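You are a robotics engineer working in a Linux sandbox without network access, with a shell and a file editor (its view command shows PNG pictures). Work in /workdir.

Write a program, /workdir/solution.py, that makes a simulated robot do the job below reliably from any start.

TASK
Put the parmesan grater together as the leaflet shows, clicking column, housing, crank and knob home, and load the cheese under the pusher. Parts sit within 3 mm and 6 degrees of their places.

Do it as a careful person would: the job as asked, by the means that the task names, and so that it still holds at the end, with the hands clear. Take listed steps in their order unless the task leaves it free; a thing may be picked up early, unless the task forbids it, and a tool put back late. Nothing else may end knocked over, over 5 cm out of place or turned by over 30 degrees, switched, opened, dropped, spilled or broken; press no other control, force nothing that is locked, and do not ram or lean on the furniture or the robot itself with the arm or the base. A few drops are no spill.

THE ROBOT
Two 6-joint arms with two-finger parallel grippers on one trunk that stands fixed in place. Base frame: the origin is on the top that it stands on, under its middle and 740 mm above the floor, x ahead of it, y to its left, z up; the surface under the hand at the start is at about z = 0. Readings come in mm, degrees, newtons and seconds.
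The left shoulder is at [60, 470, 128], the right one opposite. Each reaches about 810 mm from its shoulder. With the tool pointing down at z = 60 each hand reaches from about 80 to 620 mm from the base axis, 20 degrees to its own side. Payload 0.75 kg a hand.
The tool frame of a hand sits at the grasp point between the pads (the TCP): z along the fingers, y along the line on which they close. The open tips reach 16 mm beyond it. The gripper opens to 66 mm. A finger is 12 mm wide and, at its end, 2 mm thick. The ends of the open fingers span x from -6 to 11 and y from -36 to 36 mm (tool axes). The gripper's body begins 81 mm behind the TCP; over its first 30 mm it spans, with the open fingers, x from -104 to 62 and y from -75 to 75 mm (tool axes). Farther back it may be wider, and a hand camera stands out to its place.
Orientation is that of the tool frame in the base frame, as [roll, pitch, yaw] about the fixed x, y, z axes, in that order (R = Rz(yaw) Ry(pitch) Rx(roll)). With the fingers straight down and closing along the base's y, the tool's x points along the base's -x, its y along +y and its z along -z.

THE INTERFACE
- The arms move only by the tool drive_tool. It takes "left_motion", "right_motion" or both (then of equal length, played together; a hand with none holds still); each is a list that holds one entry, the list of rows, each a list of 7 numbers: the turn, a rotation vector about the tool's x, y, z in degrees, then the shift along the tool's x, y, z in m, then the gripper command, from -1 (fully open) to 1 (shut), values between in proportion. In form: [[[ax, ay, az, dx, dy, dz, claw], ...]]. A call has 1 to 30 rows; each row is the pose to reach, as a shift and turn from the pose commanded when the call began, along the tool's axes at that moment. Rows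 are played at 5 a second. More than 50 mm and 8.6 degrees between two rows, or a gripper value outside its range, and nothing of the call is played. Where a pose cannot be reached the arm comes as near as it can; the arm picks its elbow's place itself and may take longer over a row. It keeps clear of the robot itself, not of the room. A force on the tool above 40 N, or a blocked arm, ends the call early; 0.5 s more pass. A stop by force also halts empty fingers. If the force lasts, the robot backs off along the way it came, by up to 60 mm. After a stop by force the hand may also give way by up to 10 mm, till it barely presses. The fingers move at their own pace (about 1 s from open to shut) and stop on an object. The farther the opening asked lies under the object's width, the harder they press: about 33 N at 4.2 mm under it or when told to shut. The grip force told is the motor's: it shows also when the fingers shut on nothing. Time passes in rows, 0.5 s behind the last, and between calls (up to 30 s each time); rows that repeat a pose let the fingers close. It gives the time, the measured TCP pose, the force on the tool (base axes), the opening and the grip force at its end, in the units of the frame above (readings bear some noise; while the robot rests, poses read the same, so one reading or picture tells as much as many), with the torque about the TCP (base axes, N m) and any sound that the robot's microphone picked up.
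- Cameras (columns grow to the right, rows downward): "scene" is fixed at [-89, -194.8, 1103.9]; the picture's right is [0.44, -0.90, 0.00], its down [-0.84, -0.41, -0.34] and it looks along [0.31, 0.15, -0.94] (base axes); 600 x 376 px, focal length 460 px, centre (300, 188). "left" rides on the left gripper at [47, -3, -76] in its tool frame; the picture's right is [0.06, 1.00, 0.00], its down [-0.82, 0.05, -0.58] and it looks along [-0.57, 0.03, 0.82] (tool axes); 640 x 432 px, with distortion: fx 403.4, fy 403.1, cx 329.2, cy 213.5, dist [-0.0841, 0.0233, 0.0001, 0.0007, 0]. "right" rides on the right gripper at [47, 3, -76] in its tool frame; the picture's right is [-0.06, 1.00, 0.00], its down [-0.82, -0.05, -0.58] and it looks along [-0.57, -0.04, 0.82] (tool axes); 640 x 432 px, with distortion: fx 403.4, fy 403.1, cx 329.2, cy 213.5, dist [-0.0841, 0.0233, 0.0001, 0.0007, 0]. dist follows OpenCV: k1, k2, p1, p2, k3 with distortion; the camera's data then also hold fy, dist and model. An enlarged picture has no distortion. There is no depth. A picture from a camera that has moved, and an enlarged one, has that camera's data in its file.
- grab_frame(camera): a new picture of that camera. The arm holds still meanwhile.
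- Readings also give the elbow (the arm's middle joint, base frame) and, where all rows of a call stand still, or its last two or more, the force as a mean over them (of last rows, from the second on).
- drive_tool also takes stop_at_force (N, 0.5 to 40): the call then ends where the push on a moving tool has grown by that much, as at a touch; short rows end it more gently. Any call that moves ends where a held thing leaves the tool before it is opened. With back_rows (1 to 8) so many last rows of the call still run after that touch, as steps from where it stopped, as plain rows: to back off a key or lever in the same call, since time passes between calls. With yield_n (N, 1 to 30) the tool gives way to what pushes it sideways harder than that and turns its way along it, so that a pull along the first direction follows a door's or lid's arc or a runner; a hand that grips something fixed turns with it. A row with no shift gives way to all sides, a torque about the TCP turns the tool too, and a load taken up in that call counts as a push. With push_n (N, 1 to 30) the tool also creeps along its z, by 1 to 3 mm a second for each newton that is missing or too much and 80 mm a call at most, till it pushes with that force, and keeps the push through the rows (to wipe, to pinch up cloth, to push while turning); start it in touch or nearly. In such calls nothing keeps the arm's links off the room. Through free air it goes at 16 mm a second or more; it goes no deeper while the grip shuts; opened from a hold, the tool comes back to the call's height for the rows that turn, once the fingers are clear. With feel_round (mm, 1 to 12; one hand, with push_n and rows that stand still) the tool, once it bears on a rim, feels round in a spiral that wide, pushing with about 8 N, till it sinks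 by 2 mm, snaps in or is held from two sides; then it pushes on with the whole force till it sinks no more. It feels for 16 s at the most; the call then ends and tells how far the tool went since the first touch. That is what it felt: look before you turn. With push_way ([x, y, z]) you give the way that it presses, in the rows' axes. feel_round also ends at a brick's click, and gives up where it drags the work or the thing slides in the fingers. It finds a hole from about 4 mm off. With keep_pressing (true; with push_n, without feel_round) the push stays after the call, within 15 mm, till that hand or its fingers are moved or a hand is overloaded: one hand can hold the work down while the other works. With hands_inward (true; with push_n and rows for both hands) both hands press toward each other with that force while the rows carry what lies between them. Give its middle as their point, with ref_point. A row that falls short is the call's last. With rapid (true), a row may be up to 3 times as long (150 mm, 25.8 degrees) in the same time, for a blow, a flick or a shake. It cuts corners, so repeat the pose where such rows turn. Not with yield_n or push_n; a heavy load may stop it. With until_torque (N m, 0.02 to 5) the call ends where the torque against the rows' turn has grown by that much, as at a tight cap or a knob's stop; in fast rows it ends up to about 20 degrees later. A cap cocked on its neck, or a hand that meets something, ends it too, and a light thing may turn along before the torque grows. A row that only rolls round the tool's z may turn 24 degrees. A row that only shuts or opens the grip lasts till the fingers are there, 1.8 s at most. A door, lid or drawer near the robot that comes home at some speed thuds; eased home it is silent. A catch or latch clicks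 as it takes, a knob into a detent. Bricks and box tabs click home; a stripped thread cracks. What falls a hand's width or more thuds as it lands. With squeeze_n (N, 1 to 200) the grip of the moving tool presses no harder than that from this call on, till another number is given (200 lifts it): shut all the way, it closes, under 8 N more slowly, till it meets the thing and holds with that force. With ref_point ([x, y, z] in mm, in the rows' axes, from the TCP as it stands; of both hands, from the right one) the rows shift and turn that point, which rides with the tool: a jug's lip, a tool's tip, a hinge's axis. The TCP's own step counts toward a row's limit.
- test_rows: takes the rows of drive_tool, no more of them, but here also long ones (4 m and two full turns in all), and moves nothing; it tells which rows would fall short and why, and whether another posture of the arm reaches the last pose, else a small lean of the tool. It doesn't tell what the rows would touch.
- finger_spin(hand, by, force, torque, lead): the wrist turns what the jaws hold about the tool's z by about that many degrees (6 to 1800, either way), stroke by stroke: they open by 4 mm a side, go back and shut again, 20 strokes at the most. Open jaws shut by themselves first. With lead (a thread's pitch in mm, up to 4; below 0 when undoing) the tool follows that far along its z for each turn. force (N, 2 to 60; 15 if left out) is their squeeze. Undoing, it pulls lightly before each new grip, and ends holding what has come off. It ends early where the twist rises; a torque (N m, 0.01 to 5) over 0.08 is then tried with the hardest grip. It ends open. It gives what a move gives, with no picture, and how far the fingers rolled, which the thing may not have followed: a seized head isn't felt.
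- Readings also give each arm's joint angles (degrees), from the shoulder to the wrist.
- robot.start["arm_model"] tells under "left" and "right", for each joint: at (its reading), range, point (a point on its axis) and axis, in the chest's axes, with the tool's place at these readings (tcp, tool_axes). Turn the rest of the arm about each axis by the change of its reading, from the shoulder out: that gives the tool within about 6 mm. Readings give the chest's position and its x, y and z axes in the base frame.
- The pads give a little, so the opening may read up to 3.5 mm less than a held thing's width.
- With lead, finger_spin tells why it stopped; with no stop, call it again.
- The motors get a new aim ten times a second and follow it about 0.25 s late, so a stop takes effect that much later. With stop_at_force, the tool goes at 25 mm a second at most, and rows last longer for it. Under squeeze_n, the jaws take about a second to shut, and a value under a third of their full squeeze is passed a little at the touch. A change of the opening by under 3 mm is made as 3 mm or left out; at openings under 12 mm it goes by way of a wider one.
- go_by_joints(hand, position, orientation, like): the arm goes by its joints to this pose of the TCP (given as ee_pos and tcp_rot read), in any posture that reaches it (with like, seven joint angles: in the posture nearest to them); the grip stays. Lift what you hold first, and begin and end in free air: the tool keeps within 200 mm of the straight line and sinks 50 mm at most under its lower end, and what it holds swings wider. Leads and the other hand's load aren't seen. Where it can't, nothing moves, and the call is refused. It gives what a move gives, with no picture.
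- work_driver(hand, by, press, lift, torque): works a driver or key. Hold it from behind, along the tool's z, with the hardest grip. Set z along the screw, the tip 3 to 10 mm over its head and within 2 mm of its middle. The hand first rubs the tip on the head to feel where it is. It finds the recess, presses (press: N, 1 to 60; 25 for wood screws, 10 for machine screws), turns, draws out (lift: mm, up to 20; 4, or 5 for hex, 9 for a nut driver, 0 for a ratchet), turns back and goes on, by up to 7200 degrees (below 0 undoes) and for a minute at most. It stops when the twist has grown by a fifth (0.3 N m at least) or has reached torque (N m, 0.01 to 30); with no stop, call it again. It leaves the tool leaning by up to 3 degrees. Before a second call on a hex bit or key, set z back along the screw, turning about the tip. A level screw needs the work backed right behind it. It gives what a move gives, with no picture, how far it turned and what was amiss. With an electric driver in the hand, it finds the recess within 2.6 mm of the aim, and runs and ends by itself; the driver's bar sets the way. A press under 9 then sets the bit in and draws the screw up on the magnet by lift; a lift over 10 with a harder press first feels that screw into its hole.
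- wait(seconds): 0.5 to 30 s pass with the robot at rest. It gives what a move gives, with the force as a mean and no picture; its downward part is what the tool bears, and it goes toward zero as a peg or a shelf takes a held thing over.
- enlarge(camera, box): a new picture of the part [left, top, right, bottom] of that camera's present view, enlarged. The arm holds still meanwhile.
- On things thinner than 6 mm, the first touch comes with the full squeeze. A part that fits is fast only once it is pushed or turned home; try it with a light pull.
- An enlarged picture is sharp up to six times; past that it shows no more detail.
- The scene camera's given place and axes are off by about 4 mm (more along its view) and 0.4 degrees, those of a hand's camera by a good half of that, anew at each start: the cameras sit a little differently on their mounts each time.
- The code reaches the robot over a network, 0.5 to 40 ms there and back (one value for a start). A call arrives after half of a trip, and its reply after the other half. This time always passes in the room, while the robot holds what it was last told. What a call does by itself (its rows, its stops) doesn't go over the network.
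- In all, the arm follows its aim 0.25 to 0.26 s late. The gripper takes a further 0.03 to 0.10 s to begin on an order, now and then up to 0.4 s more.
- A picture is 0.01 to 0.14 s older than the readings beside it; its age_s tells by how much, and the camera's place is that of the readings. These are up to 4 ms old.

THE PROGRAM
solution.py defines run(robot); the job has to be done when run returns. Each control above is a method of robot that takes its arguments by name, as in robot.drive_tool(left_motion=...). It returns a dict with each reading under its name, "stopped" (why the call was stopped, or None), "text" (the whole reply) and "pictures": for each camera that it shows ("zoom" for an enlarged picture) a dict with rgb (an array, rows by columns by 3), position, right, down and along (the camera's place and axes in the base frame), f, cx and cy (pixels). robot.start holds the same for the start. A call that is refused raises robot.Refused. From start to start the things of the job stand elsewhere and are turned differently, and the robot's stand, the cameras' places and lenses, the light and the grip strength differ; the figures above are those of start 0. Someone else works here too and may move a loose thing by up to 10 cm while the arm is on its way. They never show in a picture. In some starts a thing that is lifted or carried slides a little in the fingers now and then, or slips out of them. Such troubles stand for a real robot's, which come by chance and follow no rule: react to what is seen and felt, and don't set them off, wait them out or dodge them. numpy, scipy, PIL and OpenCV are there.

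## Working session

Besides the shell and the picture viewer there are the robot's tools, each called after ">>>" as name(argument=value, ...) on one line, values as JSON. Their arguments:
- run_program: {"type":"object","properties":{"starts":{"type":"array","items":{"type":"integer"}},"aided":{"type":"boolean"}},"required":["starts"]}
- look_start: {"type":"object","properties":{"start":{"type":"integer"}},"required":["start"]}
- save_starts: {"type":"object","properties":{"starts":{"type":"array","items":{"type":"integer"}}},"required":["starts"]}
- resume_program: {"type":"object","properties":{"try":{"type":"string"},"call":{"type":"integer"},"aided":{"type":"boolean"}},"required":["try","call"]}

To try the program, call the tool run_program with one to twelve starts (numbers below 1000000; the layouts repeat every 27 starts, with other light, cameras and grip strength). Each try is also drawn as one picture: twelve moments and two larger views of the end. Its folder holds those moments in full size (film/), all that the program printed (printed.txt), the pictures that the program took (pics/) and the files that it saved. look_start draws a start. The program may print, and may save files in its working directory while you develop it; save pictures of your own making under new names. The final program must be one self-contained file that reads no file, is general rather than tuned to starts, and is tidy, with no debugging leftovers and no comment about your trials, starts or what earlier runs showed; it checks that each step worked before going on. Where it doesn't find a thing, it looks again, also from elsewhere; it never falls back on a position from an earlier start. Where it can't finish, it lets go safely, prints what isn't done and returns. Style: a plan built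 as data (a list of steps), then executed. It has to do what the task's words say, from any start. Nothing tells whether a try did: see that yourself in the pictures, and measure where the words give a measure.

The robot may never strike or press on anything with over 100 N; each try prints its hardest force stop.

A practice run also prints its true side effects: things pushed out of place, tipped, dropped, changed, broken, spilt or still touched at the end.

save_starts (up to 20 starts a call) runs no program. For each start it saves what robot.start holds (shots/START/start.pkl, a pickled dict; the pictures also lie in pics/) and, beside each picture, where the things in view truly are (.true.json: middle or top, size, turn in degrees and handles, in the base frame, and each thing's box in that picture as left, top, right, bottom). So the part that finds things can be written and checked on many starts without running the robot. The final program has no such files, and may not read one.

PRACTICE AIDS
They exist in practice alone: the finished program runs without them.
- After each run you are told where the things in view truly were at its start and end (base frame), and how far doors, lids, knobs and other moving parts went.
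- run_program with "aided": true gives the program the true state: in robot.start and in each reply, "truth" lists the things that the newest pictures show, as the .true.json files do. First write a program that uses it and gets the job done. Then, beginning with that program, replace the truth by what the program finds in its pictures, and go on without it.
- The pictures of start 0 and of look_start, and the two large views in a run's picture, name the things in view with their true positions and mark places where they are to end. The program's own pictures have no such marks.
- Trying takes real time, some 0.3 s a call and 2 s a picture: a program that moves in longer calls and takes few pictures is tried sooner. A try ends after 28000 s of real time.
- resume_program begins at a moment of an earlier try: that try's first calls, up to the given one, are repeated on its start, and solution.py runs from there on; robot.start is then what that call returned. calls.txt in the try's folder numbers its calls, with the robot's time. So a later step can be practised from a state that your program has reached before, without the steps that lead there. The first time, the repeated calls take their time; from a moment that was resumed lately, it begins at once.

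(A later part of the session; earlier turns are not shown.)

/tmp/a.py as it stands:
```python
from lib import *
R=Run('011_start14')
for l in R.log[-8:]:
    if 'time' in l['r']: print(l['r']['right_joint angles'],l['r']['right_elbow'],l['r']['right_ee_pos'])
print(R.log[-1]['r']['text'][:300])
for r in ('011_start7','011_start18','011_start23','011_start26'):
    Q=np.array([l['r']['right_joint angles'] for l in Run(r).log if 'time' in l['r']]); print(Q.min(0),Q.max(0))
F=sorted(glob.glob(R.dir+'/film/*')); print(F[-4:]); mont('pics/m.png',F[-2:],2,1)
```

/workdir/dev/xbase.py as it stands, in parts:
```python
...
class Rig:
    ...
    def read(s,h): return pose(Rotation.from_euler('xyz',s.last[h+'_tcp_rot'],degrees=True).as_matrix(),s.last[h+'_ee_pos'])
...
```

```bash
cd /workdir && cat src/g_room.py src/h_arms.py
```

```text
# ----------------------------------------------------------------------------------------------
# Room to move: clearances, routes and grasps
# ----------------------------------------------------------------------------------------------
BACK_WALL, SIDE_WALL, FAR = 705.0, -600.0, 40.0
# The robot's mast and the arms' feet, as spheres: x, y, z, radius.
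ROBOT_FEET = np.array(
    [(0, 0, z, 55) for z in range(0, 800, 30)]
    + [(*shoulder(hand)[:2], z, 60) for hand in SIDE for z in (20, 50, 80, 110, 140)]
    + [(*point + shoulder(hand) * [1, 1, 0], 20) for hand in SIDE for point in circles((85, 0))[0]])


def box_distances(points, boxes):
    outside = np.maximum(boxes[:, None, 0::2] - points, points - boxes[:, None, 1::2])
    return (np.linalg.norm(np.maximum(outside, 0), axis=2) + np.minimum(outside.max(2), 0)).min(0)


def gripper_distances(points, opening):
    """From points in the tool frame to the fingers, or to the body with 5 mm to spare."""
    x0, x1, y0, y1 = (np.interp(points[:, 2], FINGER[:, 0], column) for column in FINGER.T[1:])
    x, y, z = points[:, 0], np.abs(points[:, 1]) - opening / 2, points[:, 2]
    outside = np.maximum([x0 - x, y0 - y, FINGER[0, 0] - z], [x - x1, y - y1, z - FINGER[-1, 0]])
    fingers = np.linalg.norm(np.maximum(outside, 0), axis=0) + np.minimum(outside.max(0), 0)
    return np.minimum(fingers, box_distances(points, GRIPPER_BODY) - 5)


def link_distances(points, start, end):
    share = np.clip((points - start) @ (end - start) / norm(end - start) ** 2, 0, 1)
    return np.linalg.norm(points - start - share[:, None] * (end - start), axis=1)


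def joint_travel(a, b):
    """About how far, in mm, some point of the hand goes between two postures."""
    return norm((a - b) * [8, 8, 7, 3.5, 3.5, 2])


@lru_cache(maxsize=None)
def grasps(name):
    """Each way to hold a part: the tool's pose in the part's frame, the width, the tilt."""
    result = []
    for (centre, line, width), tilt in itertools.product(PINCHES[name], range(-165, 181, 15)):
        way = turn(tilt * line) @ (line[2] * line - Z)
        tool = frame(way, line, centre) @ shift(-PAD)
        if gripper_distances(apply(inverse(tool), SHAPES[name].skin(2.5)), width + 4).min() > -0.5:
            result.append((tool, width, abs(tilt)))
    return result


def gape(width):
    """The opening with which the fingers come to a part and leave it."""
    return min(66.0, width + 16.0)


class Room:
    """What one arm must keep clear of, as it is believed to be now."""

    def __init__(self, belief, stances, hand, clutter, without=()):
        self.hand, self.stand = hand, belief.stand(hand)
        self.offsets = belief.mean[hand, "offsets"]
        self.boards = [(inverse(belief.where(name)), SHAPES[name].corners.max(0))
                       for name in belief.holder if "board" in name]
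        self.wall = BACK_WALL if "leaflet" in belief.holder else 530.0
        self.lowest = 0.0 if clutter is not None else 120.0
        self.load = None
        other = OTHER[hand]
        elbow, wrist, _, _ = arm_chain(other, stances[other].q + belief.mean[other, "offsets"])
        gripper = gripper_shape(round(stances[other].opening)).skin(8.0)
        groups = [(ROBOT_FEET[:, :3], ROBOT_FEET[:, 3]),
                  (np.linspace(shoulder(other), elbow, 10), 55), (np.linspace(elbow, wrist, 10), 50),
                  (apply(belief.where(other, stances), gripper), 8)]
        if clutter is not None:
            groups.append((clutter, 5))
        for name, holder in belief.holder.items():
            if holder == hand:
                self.load = belief.mean[name], SHAPES[name].corners
            elif name not in without:
                points = apply(belief.where(name, stances),
                               SHAPES[name].skin(5.0 if name in LANDMARKS else 2.5))
                groups.append((points[points[:, 2] > 13] if name in LANDMARKS else points, 0))
        self.points = np.vstack([points for points, _ in groups])
        self.radii = np.concatenate([np.broadcast_to(r, len(points)) for points, r in groups])
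        cells = np.round(self.points / 24)
        _, first, self.cell_of = np.unique(cells @ [1, 1e3, 1e6], True, True)
        self.cells, self.cell_radii = 24 * cells[first], np.zeros(len(first))
        np.maximum.at(self.cell_radii, self.cell_of,
                      self.radii + np.linalg.norm(self.points - 24 * cells, axis=1))

    def floor(self, points, margin=2.0):
        """The height of the table or board under each point."""
        heights = np.full(len(points), self.lowest)
        for into, half in self.boards:
            over = np.all(np.abs(apply(into, points)[:, :2]) < half[:2] + margin, 1)
            heights[over] = max(self.lowest, 12.0)
        return heights

    def joints(self, tool):
        """The joint readings that bring the tool to a pose, or None."""
        for q in postures(self.hand, inverse(self.stand) @ tool, -6):
            q = q - self.offsets
            if q[4] > 12 and np.all((q > JOINT_LOW + 2) & (q < JOINT_HIGH - 2)):
                return q
        return None

    def clearance(self, q, opening, loaded=True):
        """The least distance of the arm and its load from anything, up to FAR."""
        elbow, wrist, tool, _ = arm_chain(self.hand, q + self.offsets)
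        tool = self.stand @ tool
        into, load = inverse(tool), self.load if loaded else None

        def distances(points):
            local = apply(into, points)
            result = gripper_distances(local, opening)
            if load:
                box = np.column_stack([load[1].min(0), load[1].max(0)]).reshape(1, 6)
                result = np.minimum(result, box_distances(apply(inverse(load[0]), local), box))
            return result

        def with_forearm(points):
            return np.minimum(distances(points), link_distances(points, elbow, wrist) - 45)

        corners = gripper_shape(round(opening)).corners
        corners = apply(tool, np.vstack([corners, apply(*load)]) if load else corners)
        heel = shoulder(self.hand) + about_z(-SIDE[self.hand] * q[0]) @ about_y(q[1]) @ (UPPER_ARM * Z)
        least = min(FAR, (corners[:, 2] + 1 - self.floor(corners)).min(), wrist[2] - 55,
                    self.wall - corners[:, 0].max(), min(corners[:, 1].min(), heel[1] - 35) - SIDE_WALL,
                    distances(np.linspace(shoulder(self.hand), elbow, 8)).min() - 45)
        near = (with_forearm(self.cells) - self.cell_radii < least)[self.cell_of]
        if near.any():
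            least = min(least, (with_forearm(self.points[near]) - self.radii[near]).min())
        return least

    def route(self, start, goal, opening):
        """Postures from start to goal with clear ways between them, as low as can be; or None."""
        ends = [(q, self.clearance(q, opening) - 1.5) for q in (start, goal)]

        def clear(a, b):
            shares = np.linspace(0, 1, 2 + int(joint_travel(a, b) / 18))
            for q in a + RANDOM.permutation(shares)[:, None] * (b - a):
                needed = min(22, *(room + 0.12 * joint_travel(q, end) for end, room in ends))
                if self.clearance(q, opening) < needed:
                    return False
            return True

        def raised(q, height, scatter):
            tool = self.stand @ tool_pose(self.hand, q + self.offsets)
            above = self.joints(shift(height * Z) @ tool)
            above = q - [0, height / 8, 0, 0, 0, 0] if above is None else above
            return np.clip(above + scatter * RANDOM.normal(size=6) * [1, 1, 1, 2, 2, 3],
                           [-60, -50, 25, -150, 15, -170], [150, 65, 150, 150, 122, 170])

        if clear(start, goal):
            return [goal]
        for attempt in range(300):
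            heights = RANDOM.uniform(0.1, 1, 2) * min(40 + 6 * attempt, 330)
            path = [raised(q, height, np.clip((attempt - 30) / 8, 0, 14))
                    for q, height in zip((start, goal), heights)]
            if clear(*path) and clear(start, path[0]) and clear(path[1], goal):
                return path + [goal]
        return None

    def strain(self, tools):
        """The postures for tool poses and how awkward they are (infinite: out of reach)."""
        qs = []
        for tool in tools:
            qs.append(self.joints(tool))
            if qs[-1] is None or np.abs(qs[-1] - qs[0]).max() > 45:
                return qs, math.inf
        qs = np.array(qs)
        spare = np.minimum(qs - JOINT_LOW, JOINT_HIGH - qs).min()
        return qs, (3 * ramp(spare, 15, 3) ** 2 + 3 * ramp(qs[:, 4].min(), 40, 12) ** 2
                    + 3 * ramp(qs[:, 2].min(), 48, 22) ** 2 + ramp(abs(qs[0, 3]), 50, 150))

    def cost(self, tools, opening, limit=math.inf):
        """How awkward and how tight it is to pass through tool poses (infinite: impossible)."""
        qs, cost = self.strain(tools)
        least = FAR
        for q in qs:
            if cost >= limit or least < 1:
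                return math.inf
            least = min(least, self.clearance(q, opening, loaded=False))
        return cost + 5 / least if least >= 1 else math.inf

    def best_hold(self, name, where, grasp, way_out, limit=math.inf):
        """The cost and the tool pose of the best of the like ways to apply a grasp to a part."""
        best = limit, None
        for twin in TWINS[name]:
            tool = where @ twin @ grasp[0]
            lean = 0.8 * (1 + tool[2, 2]) + 2 * tool[2, 1] ** 2
            if tool[2, 2] < 0.05 and lean < best[0]:
                tools = [tool, tool @ shift(0, 0, -20), tool @ shift(0, 0, -45),
                         shift(way_out / 2) @ tool, shift(way_out) @ tool]
                cost = lean + self.cost(tools, gape(grasp[1]), best[0] - lean)
                best = min(best, (cost, tool), key=lambda item: item[0])
        return best if best[1] is not None else (math.inf, None)


# ----------------------------------------------------------------------------------------------
# Driving the soft arms
# ----------------------------------------------------------------------------------------------
FRICTION = np.array([0.27, 0.45, 0.27, 0.08, 0.08, 0.2])  # degrees that a joint trails its command
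COMPLIANCE = np.array([0.45, 0.23, 0.2, 0.8, 0.55, 3.0])  # degrees that it yields to a newton metre
OPEN = 66.0
PARKED = np.array([25.0, -15.0, 90.0, 0.0, 100.0, 0.0])


class Mishap(Exception):
    """A step did not go as meant."""


def yielding(hand, q, force, point, joints=6):
    """How far the first so many joints yield to a force at a point (both in base axes)."""
    elbow, wrist, _, axes = arm_chain(hand, q)
    pivots = np.array([shoulder(hand), shoulder(hand), elbow, wrist, wrist, wrist])
    torques = np.sum(np.cross(point - pivots, force) * axes, 1) / 1000
    return COMPLIANCE * torques * (np.arange(6) < joints)


def sag(hand, q):
    elbow, wrist, tool, _ = arm_chain(hand, q)
    return sum(yielding(hand, q, -weight * Z, point, joints) for weight, point, joints in
               ((4.3, elbow, 2), (2.4, wrist, 3), (5.5, apply(tool, [0, 0, -115]), 6)))


class Arms:
    """Moves the arms and keeps track of their readings, commands and play."""

    def __init__(self, robot):
        self.robot, self.reading, self.clicks = robot, robot.start, 0
        self.mounts = {
            hand: inverse(tool_pose(hand, np.delete(robot.start["arm_model"][hand]["at"], 2)))
            @ camera_pose(robot.start["pictures"][hand]) for hand in SIDE}
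        self.belief, self.views, self.serial = Belief(self.mounts), [], itertools.count()
        self.stances = {hand: Stance(self.read_joints(hand), OPEN, next(self.serial))
                        for hand in SIDE}
        for stance in self.stances.values():
            self.belief.add(stance.play, np.zeros(6), JOINT_PLAY)
        self.aim = dict.fromkeys(SIDE)
        self.jaws = dict.fromkeys(SIDE, OPEN)
        self.trim = {hand: np.zeros(6) for hand in SIDE}
        self.clutter = None

    def read_joints(self, hand):
        turned = Rotation.from_euler("xyz", self.reading[hand + "_tcp_rot"], degrees=True)
        coarse = np.delete(np.array(self.reading[hand + "_joint angles"], float), 2)
        wanted, got = pose(turned.as_matrix(), self.reading[hand + "_ee_pos"]), tool_pose(hand, coarse)
        miss = np.r_[wanted[:3, 3] - got[:3, 3], turn_vector(wanted[:3, :3] @ got[:3, :3].T)]
        moves = jacobian(hand, coarse)
        return coarse + np.linalg.solve(moves.T @ moves + 0.3 * np.eye(6), moves.T @ miss)

    def note(self, reply):
        self.reading = reply
        self.clicks += "click" in reply["text"].lower()
        self.stances = dict(self.stances)
        for hand, earlier in self.stances.items():
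            now = Stance(self.read_joints(hand), reply[hand + "_opening"], next(self.serial))
            self.belief.add_play(now.play, earlier.play, play_kept(now.q, earlier.q))
            self.stances[hand] = now
        moments = [self.stances] + [view.stances for view in self.views]
        needed = {stance.play for moment in moments for stance in moment.values()}
        for key in [key for key in self.belief.mean if isinstance(key, int) and key not in needed]:
            self.belief.drop(key)

    def where(self, name):
        return self.belief.where(name, self.stances)

    def held(self, hand):
        return next((name for name, holder in self.belief.holder.items() if holder == hand), None)

    def room(self, hand, without=()):
        return Room(self.belief, self.stances, hand, self.clutter, without)

    def joints(self, hand, tool):
        """The joint readings near the present ones that truly bring the tool to a pose."""
        now, _, play = self.stances[hand]
        errors = self.belief.mean[hand, "offsets"] + self.belief.mean[play]
        for q in postures(hand, inverse(self.belief.stand(hand)) @ tool, -8):
            q = q - errors
            if np.abs(q - now).max() < 80 and np.all((q > JOINT_LOW) & (q < JOINT_HIGH)):
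                return q
        raise Mishap(f"the {hand} arm does not reach")

    def anchor(self, hand):
        """Commands the present posture outright, so that later rows have a known beginning."""
        q = self.stances[hand].q - sag(hand, self.stances[hand].q)
        tool = tool_pose(hand, q)
        try:
            self.note(self.robot.go_by_joints(
                hand=hand, position=tool[:3, 3].tolist(), like=np.insert(q, 2, 0).tolist(),
                orientation=Rotation.from_matrix(tool[:3, :3]).as_euler("xyz", True).tolist()))
            self.aim[hand] = q
        except self.robot.Refused:
            self.aim[hand] = self.stances[hand].q

    def drive(self, commands, **options):
        """Plays rows of joint commands, given for one hand or for both."""
        for first in range(0, max(map(len, commands.values())), 30):
            motions = {}
            for hand, qs in commands.items():
                if self.aim[hand] is None:
                    self.anchor(hand)
                back, qs = inverse(tool_pose(hand, self.aim[hand])), qs[first:first + 30]
                steps = [back @ tool_pose(hand, q) for q in qs]
                motions[hand + "_motion"] = [[np.r_[turn_vector(step), step[:3, 3] / 1000, 1
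                                                    - 2 * self.jaws[hand] / OPEN].tolist()
                                              for step in steps]]
            try:
                self.note(self.robot.drive_tool(**motions, **options))
            except self.robot.Refused as refusal:
                raise Mishap(f"a move was refused: {refusal}") from None
            for hand, qs in commands.items():
                self.aim[hand] = None if self.reading["stopped"] else qs[:first + 30][-1]
            if self.reading["stopped"]:
                raise Mishap(f"a move was stopped: {self.reading['stopped']}")

    def follow(self, hand, path, speed):
        """Goes through postures, easing in and out, at up to so many mm a row."""
        if self.aim[hand] is None:
            self.anchor(hand)
        path = np.array([self.stances[hand].q, *path])
        ends = np.cumsum([0] + [joint_travel(a, b) + 1e-6 for a, b in zip(path, path[1:])])
        self.trim[hand] *= play_kept(path[0], path[-1])
        for count in itertools.count(max(1, int(ends[-1] / speed / 3))):
            share = np.linspace(0, 1, count + 1)
            share -= 0.5 * np.sin(2 * math.pi * share) / (2 * math.pi)
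            qs = np.column_stack([np.interp(share * ends[-1], ends, joint) for joint in path.T])
            commands = [q - sag(hand, q) + self.trim[hand] + FRICTION * np.tanh((q - before) / 0.1)
                        for before, q in zip(qs, qs[1:])]
            steps, rows = ([gap(a, b) for a, b in itertools.pairwise(tool_pose(hand, q) for q in line)]
                           for line in (qs, [self.aim[hand], *commands]))
            if max(steps)[0] < speed and np.all(np.max(rows, 0) < [49, 8.4]):
                return self.drive({hand: commands})

    def travel(self, hand, goal):
        """Goes to a posture, round whatever is in the way."""
        path = self.room(hand).route(self.stances[hand].q, goal, self.stances[hand].opening)
        if path is None:
            raise Mishap(f"no clear way for the {hand} arm")
        self.follow(hand, path, 32 if self.held(hand) else 45)
        if np.abs(self.stances[hand].q - goal).max() > 4:
            self.aim[hand] = None
            raise Mishap(f"the {hand} arm fell short")

    def slide(self, hand, goal, speed=14):
        """Moves the tool in a straight line."""
        start = self.where(hand)
        self.follow(hand, [self.joints(hand, blend(start, goal, share))
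                           for share in np.linspace(0, 1, 7)[1:]], speed)

    def miss(self, hand, goal, tip):
        """The shift of a frame riding on the tool, and the turn, that lack to a goal of the tool."""
        rest = inverse(self.where(hand) @ tip) @ goal @ tip
        return np.r_[rest[:3, 3], turn_vector(rest)]

    def wrist_step(self, hand, miss, tip, slack):
        """The move of the wrist, which sticks less than the arm does, that best makes up a miss."""
        q = self.stances[hand].q
        tool = tool_pose(hand, q)
        moves = (adjoint(inverse(tool @ tip) @ shift(tool[:3, 3])) @ jacobian(hand, q))[:, 3:]
        return np.r_[0, 0, 0, np.linalg.lstsq(moves / slack[:, None], miss / slack, rcond=None)[0]]

    def settle(self, hand, goal, tip, slack, tries=8):
        """Corrects the tool until it is at its goal, within the slack for a frame riding on it."""
        for attempt in range(tries):
            miss, q = self.miss(hand, goal, tip), self.stances[hand].q
            if np.all(np.abs(miss) < slack):
                break
            whole, step = self.joints(hand, goal) - q, self.wrist_step(hand, miss, tip, slack)
            rest = inverse(tool_pose(hand, q + step) @ tip) @ tool_pose(hand, q + whole) @ tip
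            if np.any(np.abs(np.r_[rest[:3, 3], turn_vector(rest)]) > 0.7 * slack):
                step = whole * (np.abs(whole) > [0.08, 0.08, 0.08, 0, 0, 0])
            tension = np.clip(self.aim[hand] + sag(hand, q) - self.trim[hand] - q, -FRICTION, FRICTION)
            take_up = (FRICTION * np.sign(step) - tension) * ramp(np.abs(step), 0.03, 0.15)
            self.drive({hand: np.linspace(self.aim[hand], self.aim[hand] + 0.85 * step
                                          + 0.8 * take_up, 3)[1:]})
        q = self.stances[hand].q
        tension = self.aim[hand] + sag(hand, q) - self.trim[hand] - q
        self.trim[hand] += tension - np.clip(tension, -FRICTION, FRICTION)

    def set_jaws(self, hand, opening, squeeze=200):
        if self.aim[hand] is None:
            self.anchor(hand)
        self.jaws[hand] = opening
        self.drive({hand: [self.aim[hand]] * 3}, squeeze_n=squeeze)
```

```bash
cd /workdir && cat src/i_looks.py src/j_work.py
```

```text
# ----------------------------------------------------------------------------------------------
# Looking about with the hands' cameras
# ----------------------------------------------------------------------------------------------
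SPOTS = np.array([(x, y, 25.0) for x in range(60, 680, 25) for y in range(-600, 601, 25)])
# The stretch of table that each hand looks over first.
PATCHES = {"left": np.array([[110.0, 30.0], [540.0, 520.0]]),
           "right": np.array([[70.0, -470.0], [620.0, 30.0]])}
SURE, LIKELY = 0.55, 0.42


def within(points, region):
    return np.all((points[..., :2] >= region[0]) & (points[..., :2] <= region[1]), -1)


def around(point, reach):
    return np.clip([point[:2] - reach, point[:2] + reach], *TABLE)


class Eyes(Arms):
    """Chooses where to look from, and keeps the belief in step with the pictures."""

    def __init__(self, robot):
        super().__init__(robot)
        pictures = robot.start["pictures"]
        self.gains = {hand: white_balance(pictures[hand]) for hand in SIDE}
        self.lenses = {hand: self.view_of(pictures[hand], hand) for hand in SIDE}
        self.openings = {hand: cv2.erode(lens.free, np.ones((25, 25))).ravel()
                         for hand, lens in self.lenses.items()}

    def view_of(self, picture, hand):
        stance = self.stances[hand]
        exact = postures(hand, camera_pose(picture) @ inverse(self.mounts[hand]), -8)
        q = next((q for q in exact if np.abs(q - stance.q).max() < 1), stance.q)
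        return View(picture, hand, {**self.stances, hand: stance._replace(q=q)}, self.gains[hand],
                    self.mounts[hand])

    def snap(self, hand, point=None, reach=0.0):
        """A new view; enlarged, if a point is given, to so many mm round it."""
        if point is None:
            picture = self.robot.grab_frame(camera=hand)["pictures"][hand]
        else:
            lens = self.lenses[hand]
            seen = apply(inverse(self.where(hand) @ self.belief.mean[hand, "mount"]), point)
            size = np.array(lens.free.shape[::-1])
            half = size * np.clip(reach * lens.f / max(seen[2], 1) / size[1], 0.12, 0.5)
            centre = np.clip(lens.pixels(seen), half, size - half)
            box = np.round(np.r_[centre - half, centre + half]).astype(int).tolist()
            picture = self.robot.enlarge(camera=hand, box=box)["pictures"]["zoom"]
        return self.view_of(picture, hand)

    def middle(self, name):
        return apply(self.where(name), SHAPES[name].middle)

    def track(self, view, name):
        seen, self.belief = tracked_in(self.belief, view, name)
        return seen

    def take_bearings(self, view):
        """Places a view by the large things that it shows."""
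        known = [name for name in LANDMARKS[:3] if name in self.belief.holder]
        for name in sorted(known, key=lambda name: -self.belief.sight(view, name, 100).share):
            self.track(view, name)

    def go_to_view(self, hand, targets, distances, elevations, worth):
        """Takes a camera to the best clear place from which it sees one of the targets."""
        room, now, options = self.room(hand), self.stances[hand].q, []
        mount = self.belief.mean[hand, "mount"]
        for _ in range(1500):
            target = targets[RANDOM.integers(len(targets))]
            toward = about_z(RANDOM.uniform(0, 360)) @ about_y(-RANDOM.uniform(*elevations)) @ X
            camera = frame(-toward, RANDOM.normal(size=3), target + RANDOM.uniform(*distances) * toward)
            camera = camera @ spin(5 * X)
            (q,), strain = room.strain([camera @ inverse(mount)])
            if strain < 2.5 and abs(q[3]) < 100:
                cost = 0.1 * strain + joint_travel(q, now) / 2500 - worth(camera, q)
                options.append((cost, q, camera[:3, 3], target))
        for _, q, eye, target in sorted(options, key=lambda option: option[0]):
            stances = {**self.stances, hand: self.stances[hand]._replace(q=q, opening=OPEN)}
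            if (room.clearance(q, OPEN) > 28 and room.route(now, q, OPEN) and not
                    self.belief.hidden(eye, target + 45 * unit([eye - target]), stances).any()):
                self.jaws[hand] = OPEN
                self.travel(hand, q)
                return
        raise Mishap(f"the {hand} camera finds no place to look from")

    def look(self, hand, targets, distances, elevations, worth):
        self.go_to_view(hand, targets, distances, elevations, worth)
        self.views.append(self.snap(hand))
        self.take_bearings(self.views[-1])
        return self.views[-1]

    def covered(self, hand, camera, points):
        rays = camera[:3, 3] - points
        cells = self.lenses[hand].cells(*apply(inverse(camera), points).T)
        return (self.openings[hand][cells] * ramp(np.linalg.norm(rays, axis=1), 600, 430)
                * ramp(unit(rays)[:, 2], 0.45, 0.7))

    def scan(self, hand, region, count):
        """Takes so many views of a region, each of what has been seen least."""
        spots = SPOTS[within(SPOTS, region)]
        for _ in range(count):
            need = 0.4 ** sum((self.covered(view.hand, self.belief.camera(view), spots)
                               for view in self.views if view.hand == hand), np.zeros(len(spots)))
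            targets = spots[RANDOM.choice(len(spots), 60, p=need / need.sum())]
            self.look(hand, targets, (300, 380), (55, 90),
                      lambda camera, q: self.covered(hand, camera, spots) @ need / need.sum())

    def calibrate(self, hand):
        """Learns an arm's errors by looking at the base from unlike postures."""
        seen = []
        for _ in range(7):
            view = self.look(hand, [self.middle("base")], (270, 350), (45, 85), lambda camera, q: min(
                [norm((q - earlier) / [60, 40, 50, 90, 70, 400]) for earlier in seen] + [1.0]))
            if self.belief.support(view, "base")[0] > 0.45:
                seen.append(view.stances[hand].q)
            if len(seen) == 3:
                return
        raise Mishap(f"the {hand} camera does not make out the base")

    def find(self, name, views, region, least=LIKELY):
        """Searches views for a thing and believes in it if the evidence suffices."""
        self.belief.drop(name)
        score, belief = found_in(self.belief, views, name, region,
                                 6000 if name in LANDMARKS else 30000)
        if score > least:
            self.belief = belief
        return score

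    def chart_clutter(self):
        """Marks what is neither bare table nor a known thing, as high as the views allow it to be."""
        grid = np.array(list(itertools.product(range(150, 700, 12), range(-640, 641, 12), (8, 30, 55))))
        seen, bare = np.zeros(len(grid)), np.zeros(len(grid), bool)
        for view in self.views:
            cells = view.cells(*apply(inverse(self.belief.camera(view)), grid).T)
            free = view.free.ravel()[cells] > 0
            free[free] = ~self.belief.hidden(self.belief.camera(view)[:3, 3], grid[free], view.stances)
            seen += free
            bare |= free & (cv2.blur(view.colour("table"), (5, 5)).ravel()[cells] > 60)
        for name in self.belief.holder:
            corners = SHAPES[name].corners
            box = np.column_stack([corners.min(0), corners.max(0)]).reshape(1, 6)
            bare |= box_distances(apply(inverse(self.where(name)), grid * [1, 1, 0] + 8 * Z), box) < 25
        solid = np.cumprod((~bare & (seen > 0)).reshape(-1, 3), 1).ravel() > 0
        self.clutter = grid[solid].astype(float)

    def survey(self, sides):
        """Finds the base, learns the arms by it, and finds the things expected on each side."""
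        centre = np.array([[200.0, -150.0], [420.0, 220.0]])
        self.travel("right", PARKED)
        for attempt in range(8):
            self.scan("left", centre + 20 * attempt * np.array([[-1], [1]]), 1)
            if self.find("base", self.views[-1:], TABLE) > LIKELY:
                break
        else:
            raise Mishap("the base is not to be seen")
        for hand in SIDE:
            self.calibrate(hand)
            self.scan(hand, PATCHES[hand], 6 if hand == "left" else 9)
            self.travel(hand, PARKED)
        for hand, names in sides.items():
            for name in names:
                self.find(name, [view for view in self.views if view.hand == hand or name in LANDMARKS],
                          TABLE if name == "leaflet" else np.clip(PATCHES[hand] + [[-40], [40]], *TABLE))
        self.chart_clutter()
        self.views = []

    def inspect(self, hand, name):
        """Looks at a loose part closely from several sides; tells whether it is there."""
        point, self.views, ways = self.middle(name), [], []
        for count in range(1, 5):
            view = self.look(hand, [point], (200, 260), (40, 75), lambda camera, q: min(
                [angle_between(camera[:3, 3] - point, way) / 50 for way in ways] + [1.0]))
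            ways.append(self.belief.camera(view)[:3, 3] - point)
            if count > 1:
                score = self.find(name, self.views, around(point, 60))
                if score > SURE or (count > 2 and score < 0.3):
                    break
        self.views = []
        return name in self.belief.holder

    def locate(self, name, hand):
        """Makes sure of a loose part's pose, searching ever wider if it is not where it was."""
        last = self.middle(name) if name in self.belief.holder else None
        searches = [(hand, np.clip(PATCHES[hand] + [[-60], [60]], *TABLE), 7)
                    for hand in (hand, OTHER[hand], hand)]
        if last is not None:
            if self.inspect(self.free_hand(last, hand), name):
                return
            searches.insert(0, (self.free_hand(last, hand), around(last, 150), 4))
        for looker, region, count in searches:
            if not self.held(looker):
                self.scan(looker, region, count)
                if (self.find(name, self.views, region) > LIKELY
                        and self.inspect(self.free_hand(self.middle(name), hand), name)):
                    return
        raise Mishap(f"the {name} is not to be found")

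    def free_hand(self, point, preferred):
        """The empty hand that is best placed to look at a point."""
        return min(SIDE, key=lambda hand: norm(point - shoulder(hand)) - 150 * (hand == preferred)
                   + 1000 * bool(self.held(hand)))


# ----------------------------------------------------------------------------------------------
# Taking parts and fitting them
# ----------------------------------------------------------------------------------------------
# A step of the leaflet: the part, the hand for it, the part that it goes on, how far it goes in
# (mm), whether it clicks, the height (mm) above its place at which it is let go, and the squeeze.
Step = namedtuple("Step", "part hand mate depth clicks drop squeeze", defaults=(False, 0.0, 200))
Hold = namedtuple("Hold", "cost hand tool width")
ON_PADS = shift(PAD)
RESTS = {"bowl": [Z], "drum": [X], "knob": [Z], "cheese": [Z], "crank": [Z, Y, -Y],
         "hopper": [Z], "pusher": [Z], "column": [Z, X, Y], "housing": [Z, X, -X]}


class Worker(Eyes):
    """Takes each part, turns it if need be, and fits it."""

    def seat(self, step):
        """The pose in which a part is to be let go, reckoned from the part that it goes on."""
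        nominal = self.where("base") @ PLACES[step.mate]
        mate = twin_nearest(step.mate, self.where(step.mate), nominal)
        return mate @ inverse(PLACES[step.mate]) @ PLACES[step.part] @ shift(0, 0, step.drop)

    def fitting_hold(self, step, grasp, room):
        seat = self.seat(step)
        cost, tool = room.best_hold(step.part, seat, grasp, (step.depth + 25) * seat[:3, 2])
        return Hold(cost + 0.5 * (grasp[2] / 45) ** 2, step.hand, tool, grasp[1])

    def holds(self, name, where, rooms, choice):
        """For each chosen grasp, the best hold on a loose part that any of the hands can get."""
        return {i: min((Hold(*room.best_hold(name, where, grasps(name)[i], 40 * Z)[:1], hand,
                             room.best_hold(name, where, grasps(name)[i], 40 * Z)[1], grasps(name)[i][1])
                        for hand, room in rooms.items()), key=lambda hold: hold.cost) for i in choice}

    def first_hold(self, step):
        """The hold with which to take a part so that it can be fitted at once, if there is one."""
        name, hand = step.part, step.hand
        here, there = self.room(hand), self.room(hand, without=[name])
        best = Hold(math.inf, hand, None, None)
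        for grasp in grasps(name):
            last = self.fitting_hold(step, grasp, there).cost
            if last < best.cost:
                cost, tool = here.best_hold(name, self.where(name), grasp, 40 * Z, best.cost - last)
                if cost + last < best.cost:
                    best = Hold(cost + last, hand, tool, grasp[1])
        return best

    def take(self, name, hold, squeeze):
        """Grips a loose part, looking on the way that it still is where it was, and lifts it."""
        hand, grasp = hold.hand, inverse(self.where(name)) @ hold.tool
        self.jaws[hand] = gape(hold.width)
        self.travel(hand, self.room(hand).joints(hold.tool @ shift(0, 0, -45)))
        for back in (22, 0):
            self.confirm(hand, name)
            goal = self.where(name) @ grasp @ shift(0, 0, -back)
            self.slide(hand, goal, 10)
            self.settle(hand, goal, ON_PADS, spread([1.2, 1.0, 4 if back else 1.5], 1.5))
        self.confirm(hand, name)
        self.set_jaws(hand, 0.0, squeeze)
        if abs(self.stances[hand].opening - hold.width + 1.5) > 5:
            self.set_jaws(hand, gape(hold.width))
            self.slide(hand, self.where(hand) @ shift(0, 0, -45))
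            raise Mishap(f"the fingers did not close on the {name} as meant")
        self.belief.put(name, inverse(self.where(hand)) @ self.where(name), np.zeros(6), hand)
        self.slide(hand, shift(40 * Z) @ self.where(hand), 10)
        self.check_grip(hand)

    def confirm(self, hand, name):
        view = self.snap(hand)
        self.take_bearings(view)
        self.belief.doubt(name, spread(0.5, 0.5))
        if self.track(view, name) is False:
            self.slide(hand, self.where(hand) @ shift(0, 0, -20))
            raise Mishap(f"the {name} is no longer where it was")

    def check_grip(self, hand):
        """Measures how the held part sits in the fingers, and returns the view taken for it."""
        name, view = self.held(hand), self.snap(hand)
        for slip in (spread([1.5, 1, 1.5], [1.5, 3, 1.5]), spread([6, 1, 6], [5, 15, 5])):
            self.belief.doubt(name, slip, inverse(self.belief.mean[name]) @ ON_PADS)
            if self.track(view, name):
                return view
        raise Mishap(f"the {name} is not to be seen in the fingers")

    def post_watcher(self, step):
        """Brings the other hand's camera to where it sees the part go in from the side."""
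        watcher = OTHER[step.hand]
        if self.held(watcher):
            return None
        mouth = apply(self.seat(step), step.depth * Z)
        own = (self.where(step.hand) @ self.belief.mean[step.hand, "mount"])[:3, 3] - mouth
        try:
            self.go_to_view(watcher, [mouth], (220, 320), (20, 45), lambda camera, q: norm(
                np.cross(unit(own), unit(camera[:3, 3] - mouth))))
        except Mishap:
            return None
        return watcher

    def watch(self, step, watcher):
        """Measures a held part against its mate."""
        views = [self.check_grip(step.hand)]
        if watcher:
            views.append(self.snap(watcher, apply(self.seat(step), (step.depth + 10) * Z), 75))
        seen = False
        for view in views:
            if view.hand == watcher:
                self.track(view, step.part)
            seen |= self.track_grater(view)
        if not seen:
            raise Mishap(f"the {step.mate} is not where it was")

    def fitted(self):
        return [name for name in PLACES if name == "base" or self.belief.holder.get(name) == "base"]

    def track_grater(self, view):
        names = sorted(self.fitted(), key=lambda name: -self.belief.sight(view, name, 100).share)
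        results = [self.track(view, name) for name in names]
        return results.count(True) > 0

    def line_up(self, step, twin, height, slack):
        tip = self.belief.mean[step.part]
        goal = self.seat(step) @ shift(0, 0, height) @ twin @ inverse(tip)
        self.slide(step.hand, goal, 8)
        self.settle(step.hand, goal, tip @ inverse(twin), slack)

    def press(self, step, twin):
        """Feeds a part along its axis, and pushes ever harder once it is held up."""
        hand, tip, seat = step.hand, self.belief.mean[step.part] @ inverse(twin), self.seat(step)
        axis, clicks, force, idle = seat[:3, 2], self.clicks, 0.0, None
        brace = OTHER[hand] if self.jaws[OTHER[hand]] == 0 else None
        braced = self.aim[brace] if brace else None
        height = (inverse(seat) @ self.where(hand) @ tip)[2, 3]
        for _ in range(60):
            feed = 3.0
            here, ahead = (self.joints(hand, seat @ shift(0, 0, h) @ inverse(tip))
                           for h in (height, height - feed))
            push = yielding(hand, ahead, -force * axis, apply(tool_pose(hand, ahead), tip[:3, 3]))
            aims = {hand: ahead - sag(hand, ahead) + self.trim[hand] + push
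                    + FRICTION * np.tanh((ahead - here) / 0.1)}
            if brace:
                aims[brace] = braced + yielding(brace, braced, force * axis,
                                                tool_pose(brace, braced)[:3, 3])
            self.drive({side: [(self.aim[side] + aim) / 2, aim, aim, aim] for side, aim in aims.items()})
            before, height = height, (inverse(seat) @ self.where(hand) @ tip)[2, 3]
            felt = float(axis @ self.reading[hand + "_mean force"])
            idle = felt if idle is None else min(idle, felt)
            miss = self.miss(hand, seat @ shift(0, 0, height) @ inverse(tip), tip)
            LOG("press", step.part, "h", height, "F", force, "felt", felt, miss, np.array(self.reading[hand + "_mean force"]), self.where(brace)[:3, 3] if brace else "")  # DEV
            if self.clicks > clicks and step.clicks:
                return height
            if before - height < 0.3 * feed:
                force += 3.0
                if force > (30 if step.clicks and height < step.depth - 3 else 4):
                    return height
            elif felt - idle < 2.5:
                self.trim[hand] += 0.6 * self.wrist_step(hand, miss, tip, spread([0.4, 0.4, 3], 0.8))
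            if height < (-12 if step.drop == 0 else 1.5):
                return height
        return height

    def let_go(self, hand, width):
        self.set_jaws(hand, gape(width))
        self.slide(hand, self.where(hand) @ shift(0, 0, -45), 10)

    def relax(self, hand):
        q = self.stances[hand].q
        self.drive({hand: np.linspace(self.aim[hand], q - sag(hand, q) + self.trim[hand], 4)[1:]})

    def fit(self, step):
        """Carries the held part to its place and puts it in."""
        name, hand = step.part, step.hand
        grasp = inverse(self.belief.mean[name]), self.stances[hand].opening, 0
        hold = self.fitting_hold(step, grasp, self.room(hand))
        LOG("fit", name, hold.cost, "opening", grasp[1], "pad", apply(grasp[0], PAD), "z", grasp[0][:3, 2], "y", grasp[0][:3, 1])  # DEV
        if hold.tool is None:
            raise Mishap(f"the {name} cannot be fitted as it is held")
        seat = self.seat(step)
        twin = inverse(seat) @ hold.tool @ self.belief.mean[name]
        self.travel(hand, self.room(hand).joints(shift((step.depth + 25) * seat[:3, 2]) @ hold.tool))
        watcher = self.post_watcher(step)
        self.watch(step, watcher)
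        self.line_up(step, twin, step.depth + 12, spread([1, 1, 3], 1.0))
        self.watch(step, watcher)
        self.line_up(step, twin, step.depth + 6, spread([0.4, 0.4, 2.5], 0.8))
        self.press(step, twin)
        if watcher:  # DEV
            self.snap(watcher, apply(self.seat(step), (step.depth + 10) * Z), 75)  # DEV
        self.relax(hand)
        if self.jaws[OTHER[hand]] == 0:
            self.relax(OTHER[hand])
        placed = shift(-step.drop * Z) @ inverse(self.where("base")) @ self.where(name)
        self.belief.put(name, placed, spread(1.5, 2), "base")
        if name != "drum":
            self.let_go(hand, grasp[1])
        self.track_grater(self.snap(hand))
        if watcher:
            self.track_grater(self.snap(watcher, self.middle(name), 90))
            self.travel(watcher, PARKED)
        for n in self.fitted()[1:]:  # DEV
            rest = inverse(PLACES[n]) @ twin_nearest(n, self.belief.mean[n], PLACES[n])  # DEV
            LOG("placed", n, rest[:3, 3], turn_vector(rest))  # DEV


PLAN = [
    Step("bowl", "left", "base", 6),
    Step("column", "right", "base", 20, clicks=True),
    Step("housing", "right", "column", 16, clicks=True),
    Step("drum", "left", "housing", 82),
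    Step("crank", "right", "drum", 13, clicks=True),
    Step("knob", "right", "crank", 18, clicks=True),
    Step("hopper", "right", "housing", 14),
    Step("cheese", "left", "housing", 27, drop=38, squeeze=5),
    Step("pusher", "right", "housing", 34),
]


def run(robot):
    worker = Worker(robot)
    worker.survey({"left": ["small board", "bowl", "drum", "cheese"],
                   "right": ["wide board", "leaflet", "housing", "hopper", "column", "pusher", "crank", "knob"]})
    for step in PLAN:
        worker.locate(step.part, step.hand)
        hold = worker.first_hold(step)
        LOG("hold", step.part, hold.cost, hold.tool[:3, 2])  # DEV
        worker.take(step.part, hold, step.squeeze)
        worker.fit(step)
        if step.part == "knob":
            worker.let_go("left", 52)
            worker.travel("left", PARKED)
        if step.part != "drum":
            worker.travel(step.hand, PARKED)
```

```bash
cd /workdir && cat dev/ed.py dev/lib.py dev/show.py dev/trace.py dev/mock.py dev/a.py; ls runs shots | head -80
```

```text
def ed(f,*pairs):
    import glob
    f=glob.glob(f'/workdir/src/{f}_*.py')[0] if len(f)==1 else f
    s=open(f).read()
    for a,b in zip(pairs[::2],pairs[1::2]):
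        if isinstance(a,tuple):
            assert s.count(a[0])==1,(f,a[0],s.count(a[0])); i=s.index(a[0]); j=s.index(a[1],i+len(a[0])) if a[1] else len(s); s=s[:i]+b+s[j:]
        else:
            assert s.count(a)==1,(f,a,s.count(a)); s=s.replace(a,b)
    open(f,'w').write(s)
import os; os.environ['OMP_NUM_THREADS']=os.environ['OPENBLAS_NUM_THREADS']='1'
import sys,glob,time,pickle,json
sys.path.insert(0,'/workdir/dev')
for f in sorted(glob.glob('/workdir/src/*.py')): exec(compile(open(f).read(),f,'exec'))
cv2.setNumThreads(1)
from loglib import load,rgb
from mont import mont
from plot import panel
np.set_printoptions(precision=2,suppress=True,linewidth=170,legacy='1.25')
TRUE={'grater base':'base','grater column':'column','grater housing':'housing','grating drum':'drum','grater hopper':'hopper','cheese pusher':'pusher','parmesan chunk':'cheese','grater crank':'crank','grater knob':'knob','cheese bowl':'bowl','wide parts board':'wide board','small parts board':'small board','leaflet':'leaflet'}
def draw(B,v,scale=1,names=None,text=''):
    im=cv2.resize(np.clip(v.image[:,:,::-1],0,255).astype(np.uint8),None,fx=scale,fy=scale,interpolation=cv2.INTER_CUBIC)
    for n in (B.holder if names is None else names):
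        s=B.sight(v,n,400)
        for x,y in (v.pixels(apply(s.relative,s.points))+0.5)*scale-0.5: cv2.circle(im,(int(x*16),int(y*16)),10,(0,255,0),-1,cv2.LINE_AA,4)
    cv2.putText(im,text,(3,16),0,0.55,(0,255,255),1)
    return im
def survey(run):
    run=glob.glob(f'/workdir/runs/{run}')[0]
    st=pickle.load(open(run+'/start.pkl','rb')) if os.path.exists(run+'/start.pkl') else pickle.load(open('/workdir/shots/%s/start.pkl'%run.split('start')[-1],'rb'))
    L=load(run)
    M={h:inverse(tool_pose(h,np.delete(st['arm_model'][h]['at'],2)))@camera_pose(st['pictures'][h]) for h in SIDE}
    G={h:white_balance(st['pictures'][h]) for h in SIDE}
    B=Belief(M); B.add('none',np.zeros(6),JOINT_PLAY); V=[]; truth={}
    for l in L:
        for t in l['r'].get('truth',[]):
            if t['name'] in TRUE: truth[TRUE[t['name']]]=t
        if 'pic' in l and l['kw']['camera']!='scene':
            h=l['kw']['camera']; q=min(postures(h,camera_pose(l['pic'])@inverse(M[h]),-5),key=lambda q:abs(q-l['q'][h]).sum())
            if l['name']=='grab_frame': key=('play',l['n'])
            v=View(rgb(l['pic']),h,{h:Stance(q,66,key),OTHER[h]:Stance(l['q'][OTHER[h]],66,'none')},G[h],M[h]); v.l=l; V.append(v)
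    return B,V,truth
def mkbelief(s):
    B=Belief({}); B.mean,B.holder,B.covariance=dict(s[0]),dict(s[1]),s[2].copy(); return B
class Run:
    def __init__(s,run):
        s.dir=run if os.path.isdir(run) else sorted(glob.glob(f'/workdir/runs/{run}'))[-1]
        s.log=pickle.load(open(s.dir+'/log.pkl','rb')); s.cell=pickle.load(open(s.dir+'/cell.pkl','rb'))
        s.P=[l for l in s.log if l['pics']]
        F=sorted(glob.glob(s.dir+'/pics/*.png'),key=lambda f:int(os.path.basename(f).split('_')[0])); s.F=F[len(F)-len(s.P):]
        s.truth={}
        for l in s.log:
            for t in l['r'].get('truth',[]): s.truth.setdefault(TRUE.get(t['name']),t)
    def view(s,i):
        l=s.P[i]; (c,p),=l['pics'].items(); assert s.F[i].endswith(c+'.png'); h=l['kw']['camera']
        return View(dict(p,rgb=cv2.imread(s.F[i])[:,:,::-1]),h,{k:Stance(*x) for k,x in l['stances'].items()},s.cell['gains'][h],s.cell['mounts'][h])
    def belief(s,i,when='after'): return mkbelief(s.P[i][when])
    def draw(s,i,scale=1,names=None,when='after'): return draw(s.belief(i,when),s.view(i),scale,names,'%s p%d'%(s.dir.split('/')[-1],i))
from lib import *
# show.py cols scale run:pics,... (suffix r = raw, b = belief before)
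ims=[]
for a in sys.argv[3:]:
    r,ps=a.split(':'); R=Run(r if '_' in r else '*_start'+r)
    for p in ps.split(','): ims.append(R.draw(int(p.rstrip('rb')),float(sys.argv[2]),[] if p[-1]=='r' else None,'before' if p[-1]=='b' else 'after'))
mont('/workdir/pics/m.png',ims,int(sys.argv[1]))

# ---- development trace (not part of the solution)
import pickle as _pk, time as _tm, sys as _sy, traceback as _tb
np.set_printoptions(precision=2,suppress=True,linewidth=200,legacy='1.25')
_T={'cell':None,'n':0,'pics':0,'log':[],'truth':{},'f':None}
_TRUE={'grater base':'base','grater column':'column','grater housing':'housing','grating drum':'drum','grater hopper':'hopper','cheese pusher':'pusher','parmesan chunk':'cheese','grater crank':'crank','grater knob':'knob','cheese bowl':'bowl','wide parts board':'wide board','small parts board':'small board','leaflet':'leaflet'}
def LOG(*a):
    if _T['f'] is None: _T['f']=open('trace.txt','w')
    c=_T['cell']; print('%d p%d %.0fs'%(_T['n'],_T['pics']-1,c.reading['time'] if c else 0),*[round(float(x),2) if isinstance(x,(float,np.floating)) else x for x in a],file=_T['f'],flush=True)
def _snapb(b): return (dict(b.mean),dict(b.holder),b.covariance.copy())
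def _stack(): return '>'.join(f.name for f in _tb.extract_stack()[:-1] if f.filename.endswith('solution.py') and f.name[0] not in '_<' and f.name!='run')
class _Robot:
    def __init__(s,r): s.r=r; s.start=r.start; s.Refused=r.Refused
    def __getattr__(s,name):
        def _call(**kw):
            e=dict(name=name,kw=kw,stack=_stack(),cpu=_tm.process_time())
            try: r=getattr(s.r,name)(**kw)
            except s.Refused as x: LOG('REFUSED',name,x); raise
            _T['n']+=1; e.update(n=_T['n'],r={k:v for k,v in r.items() if k!='pictures'},pics={c:{k:v for k,v in p.items() if k!='rgb'} for c,p in r['pictures'].items()})
            _T['pics']+=len(r['pictures']); _T['log'].append(e)
            for t in r.get('truth',[]): _T['truth'][_TRUE.get(t['name'])]=t
            extra=[l for l in r['text'].split('\n') if not l.startswith(('time','left','right','chest'))]
            if extra and 'time' in r: LOG('TEXT',' | '.join(extra)[:300])
            return r
        return _call
def _wrap(cls,name,after):
    f=getattr(cls,name)
    def _w(s,*a,**k):
        _T['cell']=s; r=f(s,*a,**k); after(s,r,*a,**k); return r
    setattr(cls,name,_w)
def _err(s,n):
    t=_T['truth']
    if n in t and 'base' in t and n in s.belief.holder and 'base' in s.belief.holder: return s.middle(n)-t[n]['centre']-(n!='base')*(s.middle('base')-t['base']['centre'])
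    return ''
def _a_snap(s,v,*a,**k):
    v.entry=_T['log'][-1]; v.no=_T['pics']-1; v.entry.update(stances={h:tuple(x) for h,x in v.stances.items()},before=_snapb(s.belief)); v.entry['after']=v.entry['before']
def _a_track(s,r,v,n):
    v.entry['after']=_snapb(s.belief)
    if r is False or (n not in LANDMARKS[1:] and r): LOG('track p%d'%v.no,v.hand,n,r,np.array([*s.belief.support(v,n),s.belief.tint(v,n)]),_err(s,n),'play',s.belief.mean[v.stances[v.hand].play])
def _a_find(s,r,n,views,*a,**k):
    b=_snapb(s.belief)
    for v in views: v.entry['after']=b
    LOG('find',n,r,[v.no for v in views],*((s.middle(n).round(),'up',s.where(n)[2,:3],_err(s,n)) if n in s.belief.holder else ()))
_wrap(Eyes,'snap',_a_snap); _wrap(Eyes,'track',_a_track); _wrap(Eyes,'find',_a_find)
_wrap(Arms,'settle',lambda s,r,h,g,tip,*a,**k:LOG('settle',h,s.miss(h,g,tip),'trim',s.trim[h]))
_run=run
def run(robot):
    try: _run(_Robot(robot))
    finally:
        c=_T['cell']; LOG('cpu',_tm.process_time())
        _pk.dump(_T['log'],open('log.pkl','wb')); _pk.dump(dict(gains=c.gains,mounts=c.mounts,clutter=c.clutter,belief=_snapb(c.belief),stances={h:tuple(x) for h,x in c.stances.items()}),open('cell.pkl','wb'))
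from lib import *
class Mock:
    class Refused(Exception): pass
    def __init__(s,st):
        s.start=pickle.load(open(f'/workdir/shots/{st}/start.pkl','rb')); s.q={h:np.delete(s.start['arm_model'][h]['at'],2) for h in SIDE}; s.t=0; s.op={h:66 for h in SIDE}
        s.M={h:inverse(tool_pose(h,s.q[h]))@camera_pose(s.start['pictures'][h]) for h in SIDE}
    def reply(s):
        r=dict(time=s.t,text='',stopped=None,pictures={})
        for h in SIDE:
            q=s.q[h]+sag(h,s.q[h]); T=tool_pose(h,q)
            r.update({h+'_ee_pos':T[:3,3].round(1),h+'_tcp_rot':Rotation.from_matrix(T[:3,:3]).as_euler('xyz',True).round(1),h+'_joint angles':np.insert(q,2,0).round(1),h+'_opening':s.op[h],h+'_mean force':[0,0,0],h+'_ft_force':[0,0,0]})
        return r
    def go_by_joints(s,hand,like,**k): s.q[hand]=np.delete(like,2); return s.reply()
    def drive_tool(s,**k):
        for h in SIDE:
            if h+'_motion' in k:
                T0=T=tool_pose(h,s.q[h]); rows=k[h+'_motion'][0]; assert len(rows)<=30
                for r in rows:
                    N=T0@pose(turn(r[:3]),1000*np.array(r[3:6])); d,a=gap(T,N); assert d<50 and a<8.6; T=N
                    s.q[h]=min(postures(h,T,0),key=lambda q:abs(q-s.q[h]).sum())
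        s.t+=len(rows)*.2+.6; return s.reply()
    def grab_frame(s,camera):
        p=dict(s.start['pictures'][camera]); T=tool_pose(camera,s.q[camera]+sag(camera,s.q[camera]))@s.M[camera]
        p.update(right=T[:3,0],down=T[:3,1],along=T[:3,2],position=T[:3,3]); return dict(pictures={camera:p},text='')
if __name__=='__main__':
    m=Mock(0); c=Eyes(m); t=time.time(); c.travel('right',PARKED); print(m.t,time.time()-t)
    c.scan('left',PATCHES['left'],6); print(m.t,time.time()-t); c.travel('left',PARKED)
    c.scan('right',PATCHES['right'],9); print(m.t,time.time()-t)
    for v in c.views: print(v.stances[v.hand].q.round(),c.belief.camera(v)[:3,3].round())
    n=sum(c.covered(v.hand,c.belief.camera(v),SPOTS) for v in c.views).reshape(25,-1)
    for r in n[::-2]: print(''.join('%d'%min(9,round(x)) for x in r[::-1]))
    c.chart_clutter(); print(time.time()-t,{n:len(grasps(n)) for n in PINCHES})
from lib import *
def worker(R):
    w=Worker.__new__(Worker); w.belief=mkbelief(R.cell['belief']); w.clutter=R.cell['clutter']
    w.stances={h:Stance(PARKED,66,x[2]) for h,x in R.cell['stances'].items()}; return w
for st in (7,18,23,26):
    R=Run(f'011_start{st}'); w=worker(R); out=[]
    for step in PLAN:
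        t=time.time(); h=w.first_hold(step)
        out.append('%s %.1f %s %.0fs'%(step.part,h.cost,h.tool[:3,2].round(1) if h.tool is not None else '',time.time()-t))
        w.belief.put(step.part,PLACES[step.part],spread(1,1),'base')
    print(st,len(w.clutter),'|'.join(out))
R=Run('011_start23'); V=[R.view(i) for i in range(22)]; B=R.belief(21)
for k in range(3):
    t=time.time(); e,B2=found_in(B,V,'leaflet',TABLE,6000); print(e,B2.where('leaflet')[:3,3],time.time()-t,[(round(B2.support(v,'leaflet')[0],2),round(B2.tint(v,'leaflet'),2)) for v in V if B2.support(v,'leaflet')[1]>.1])
runs:
003_start8
004_start0
005_start0
006_start0
006_start9
007_start1
007_start13
007_start14
007_start15
007_start16
007_start18
007_start19
007_start23
007_start3
007_start4
007_start5
007_start7
008_start0
008_start1
008_start2
009_start0
010_start0
011_start14
011_start18
011_start23
011_start26
011_start3
011_start7

shots:
0
1
10
11
12
13
14
15
16
17
18
19
2
20
21
22
23
24
25
26
27
3
34
4
46
5
6
7
8
9
```

View /workdir/start0/pics/000_scene.png

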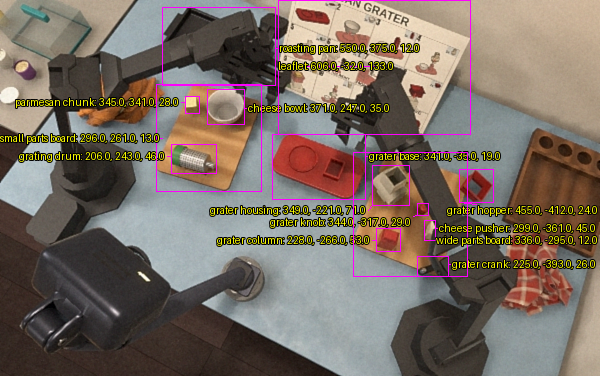

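```bash
cd /workdir && cat src/*.py dev/trace.py > solution.py && python -c "import ast;ast.parse(open('solution.py').read())"
```

```text
(no output)
```

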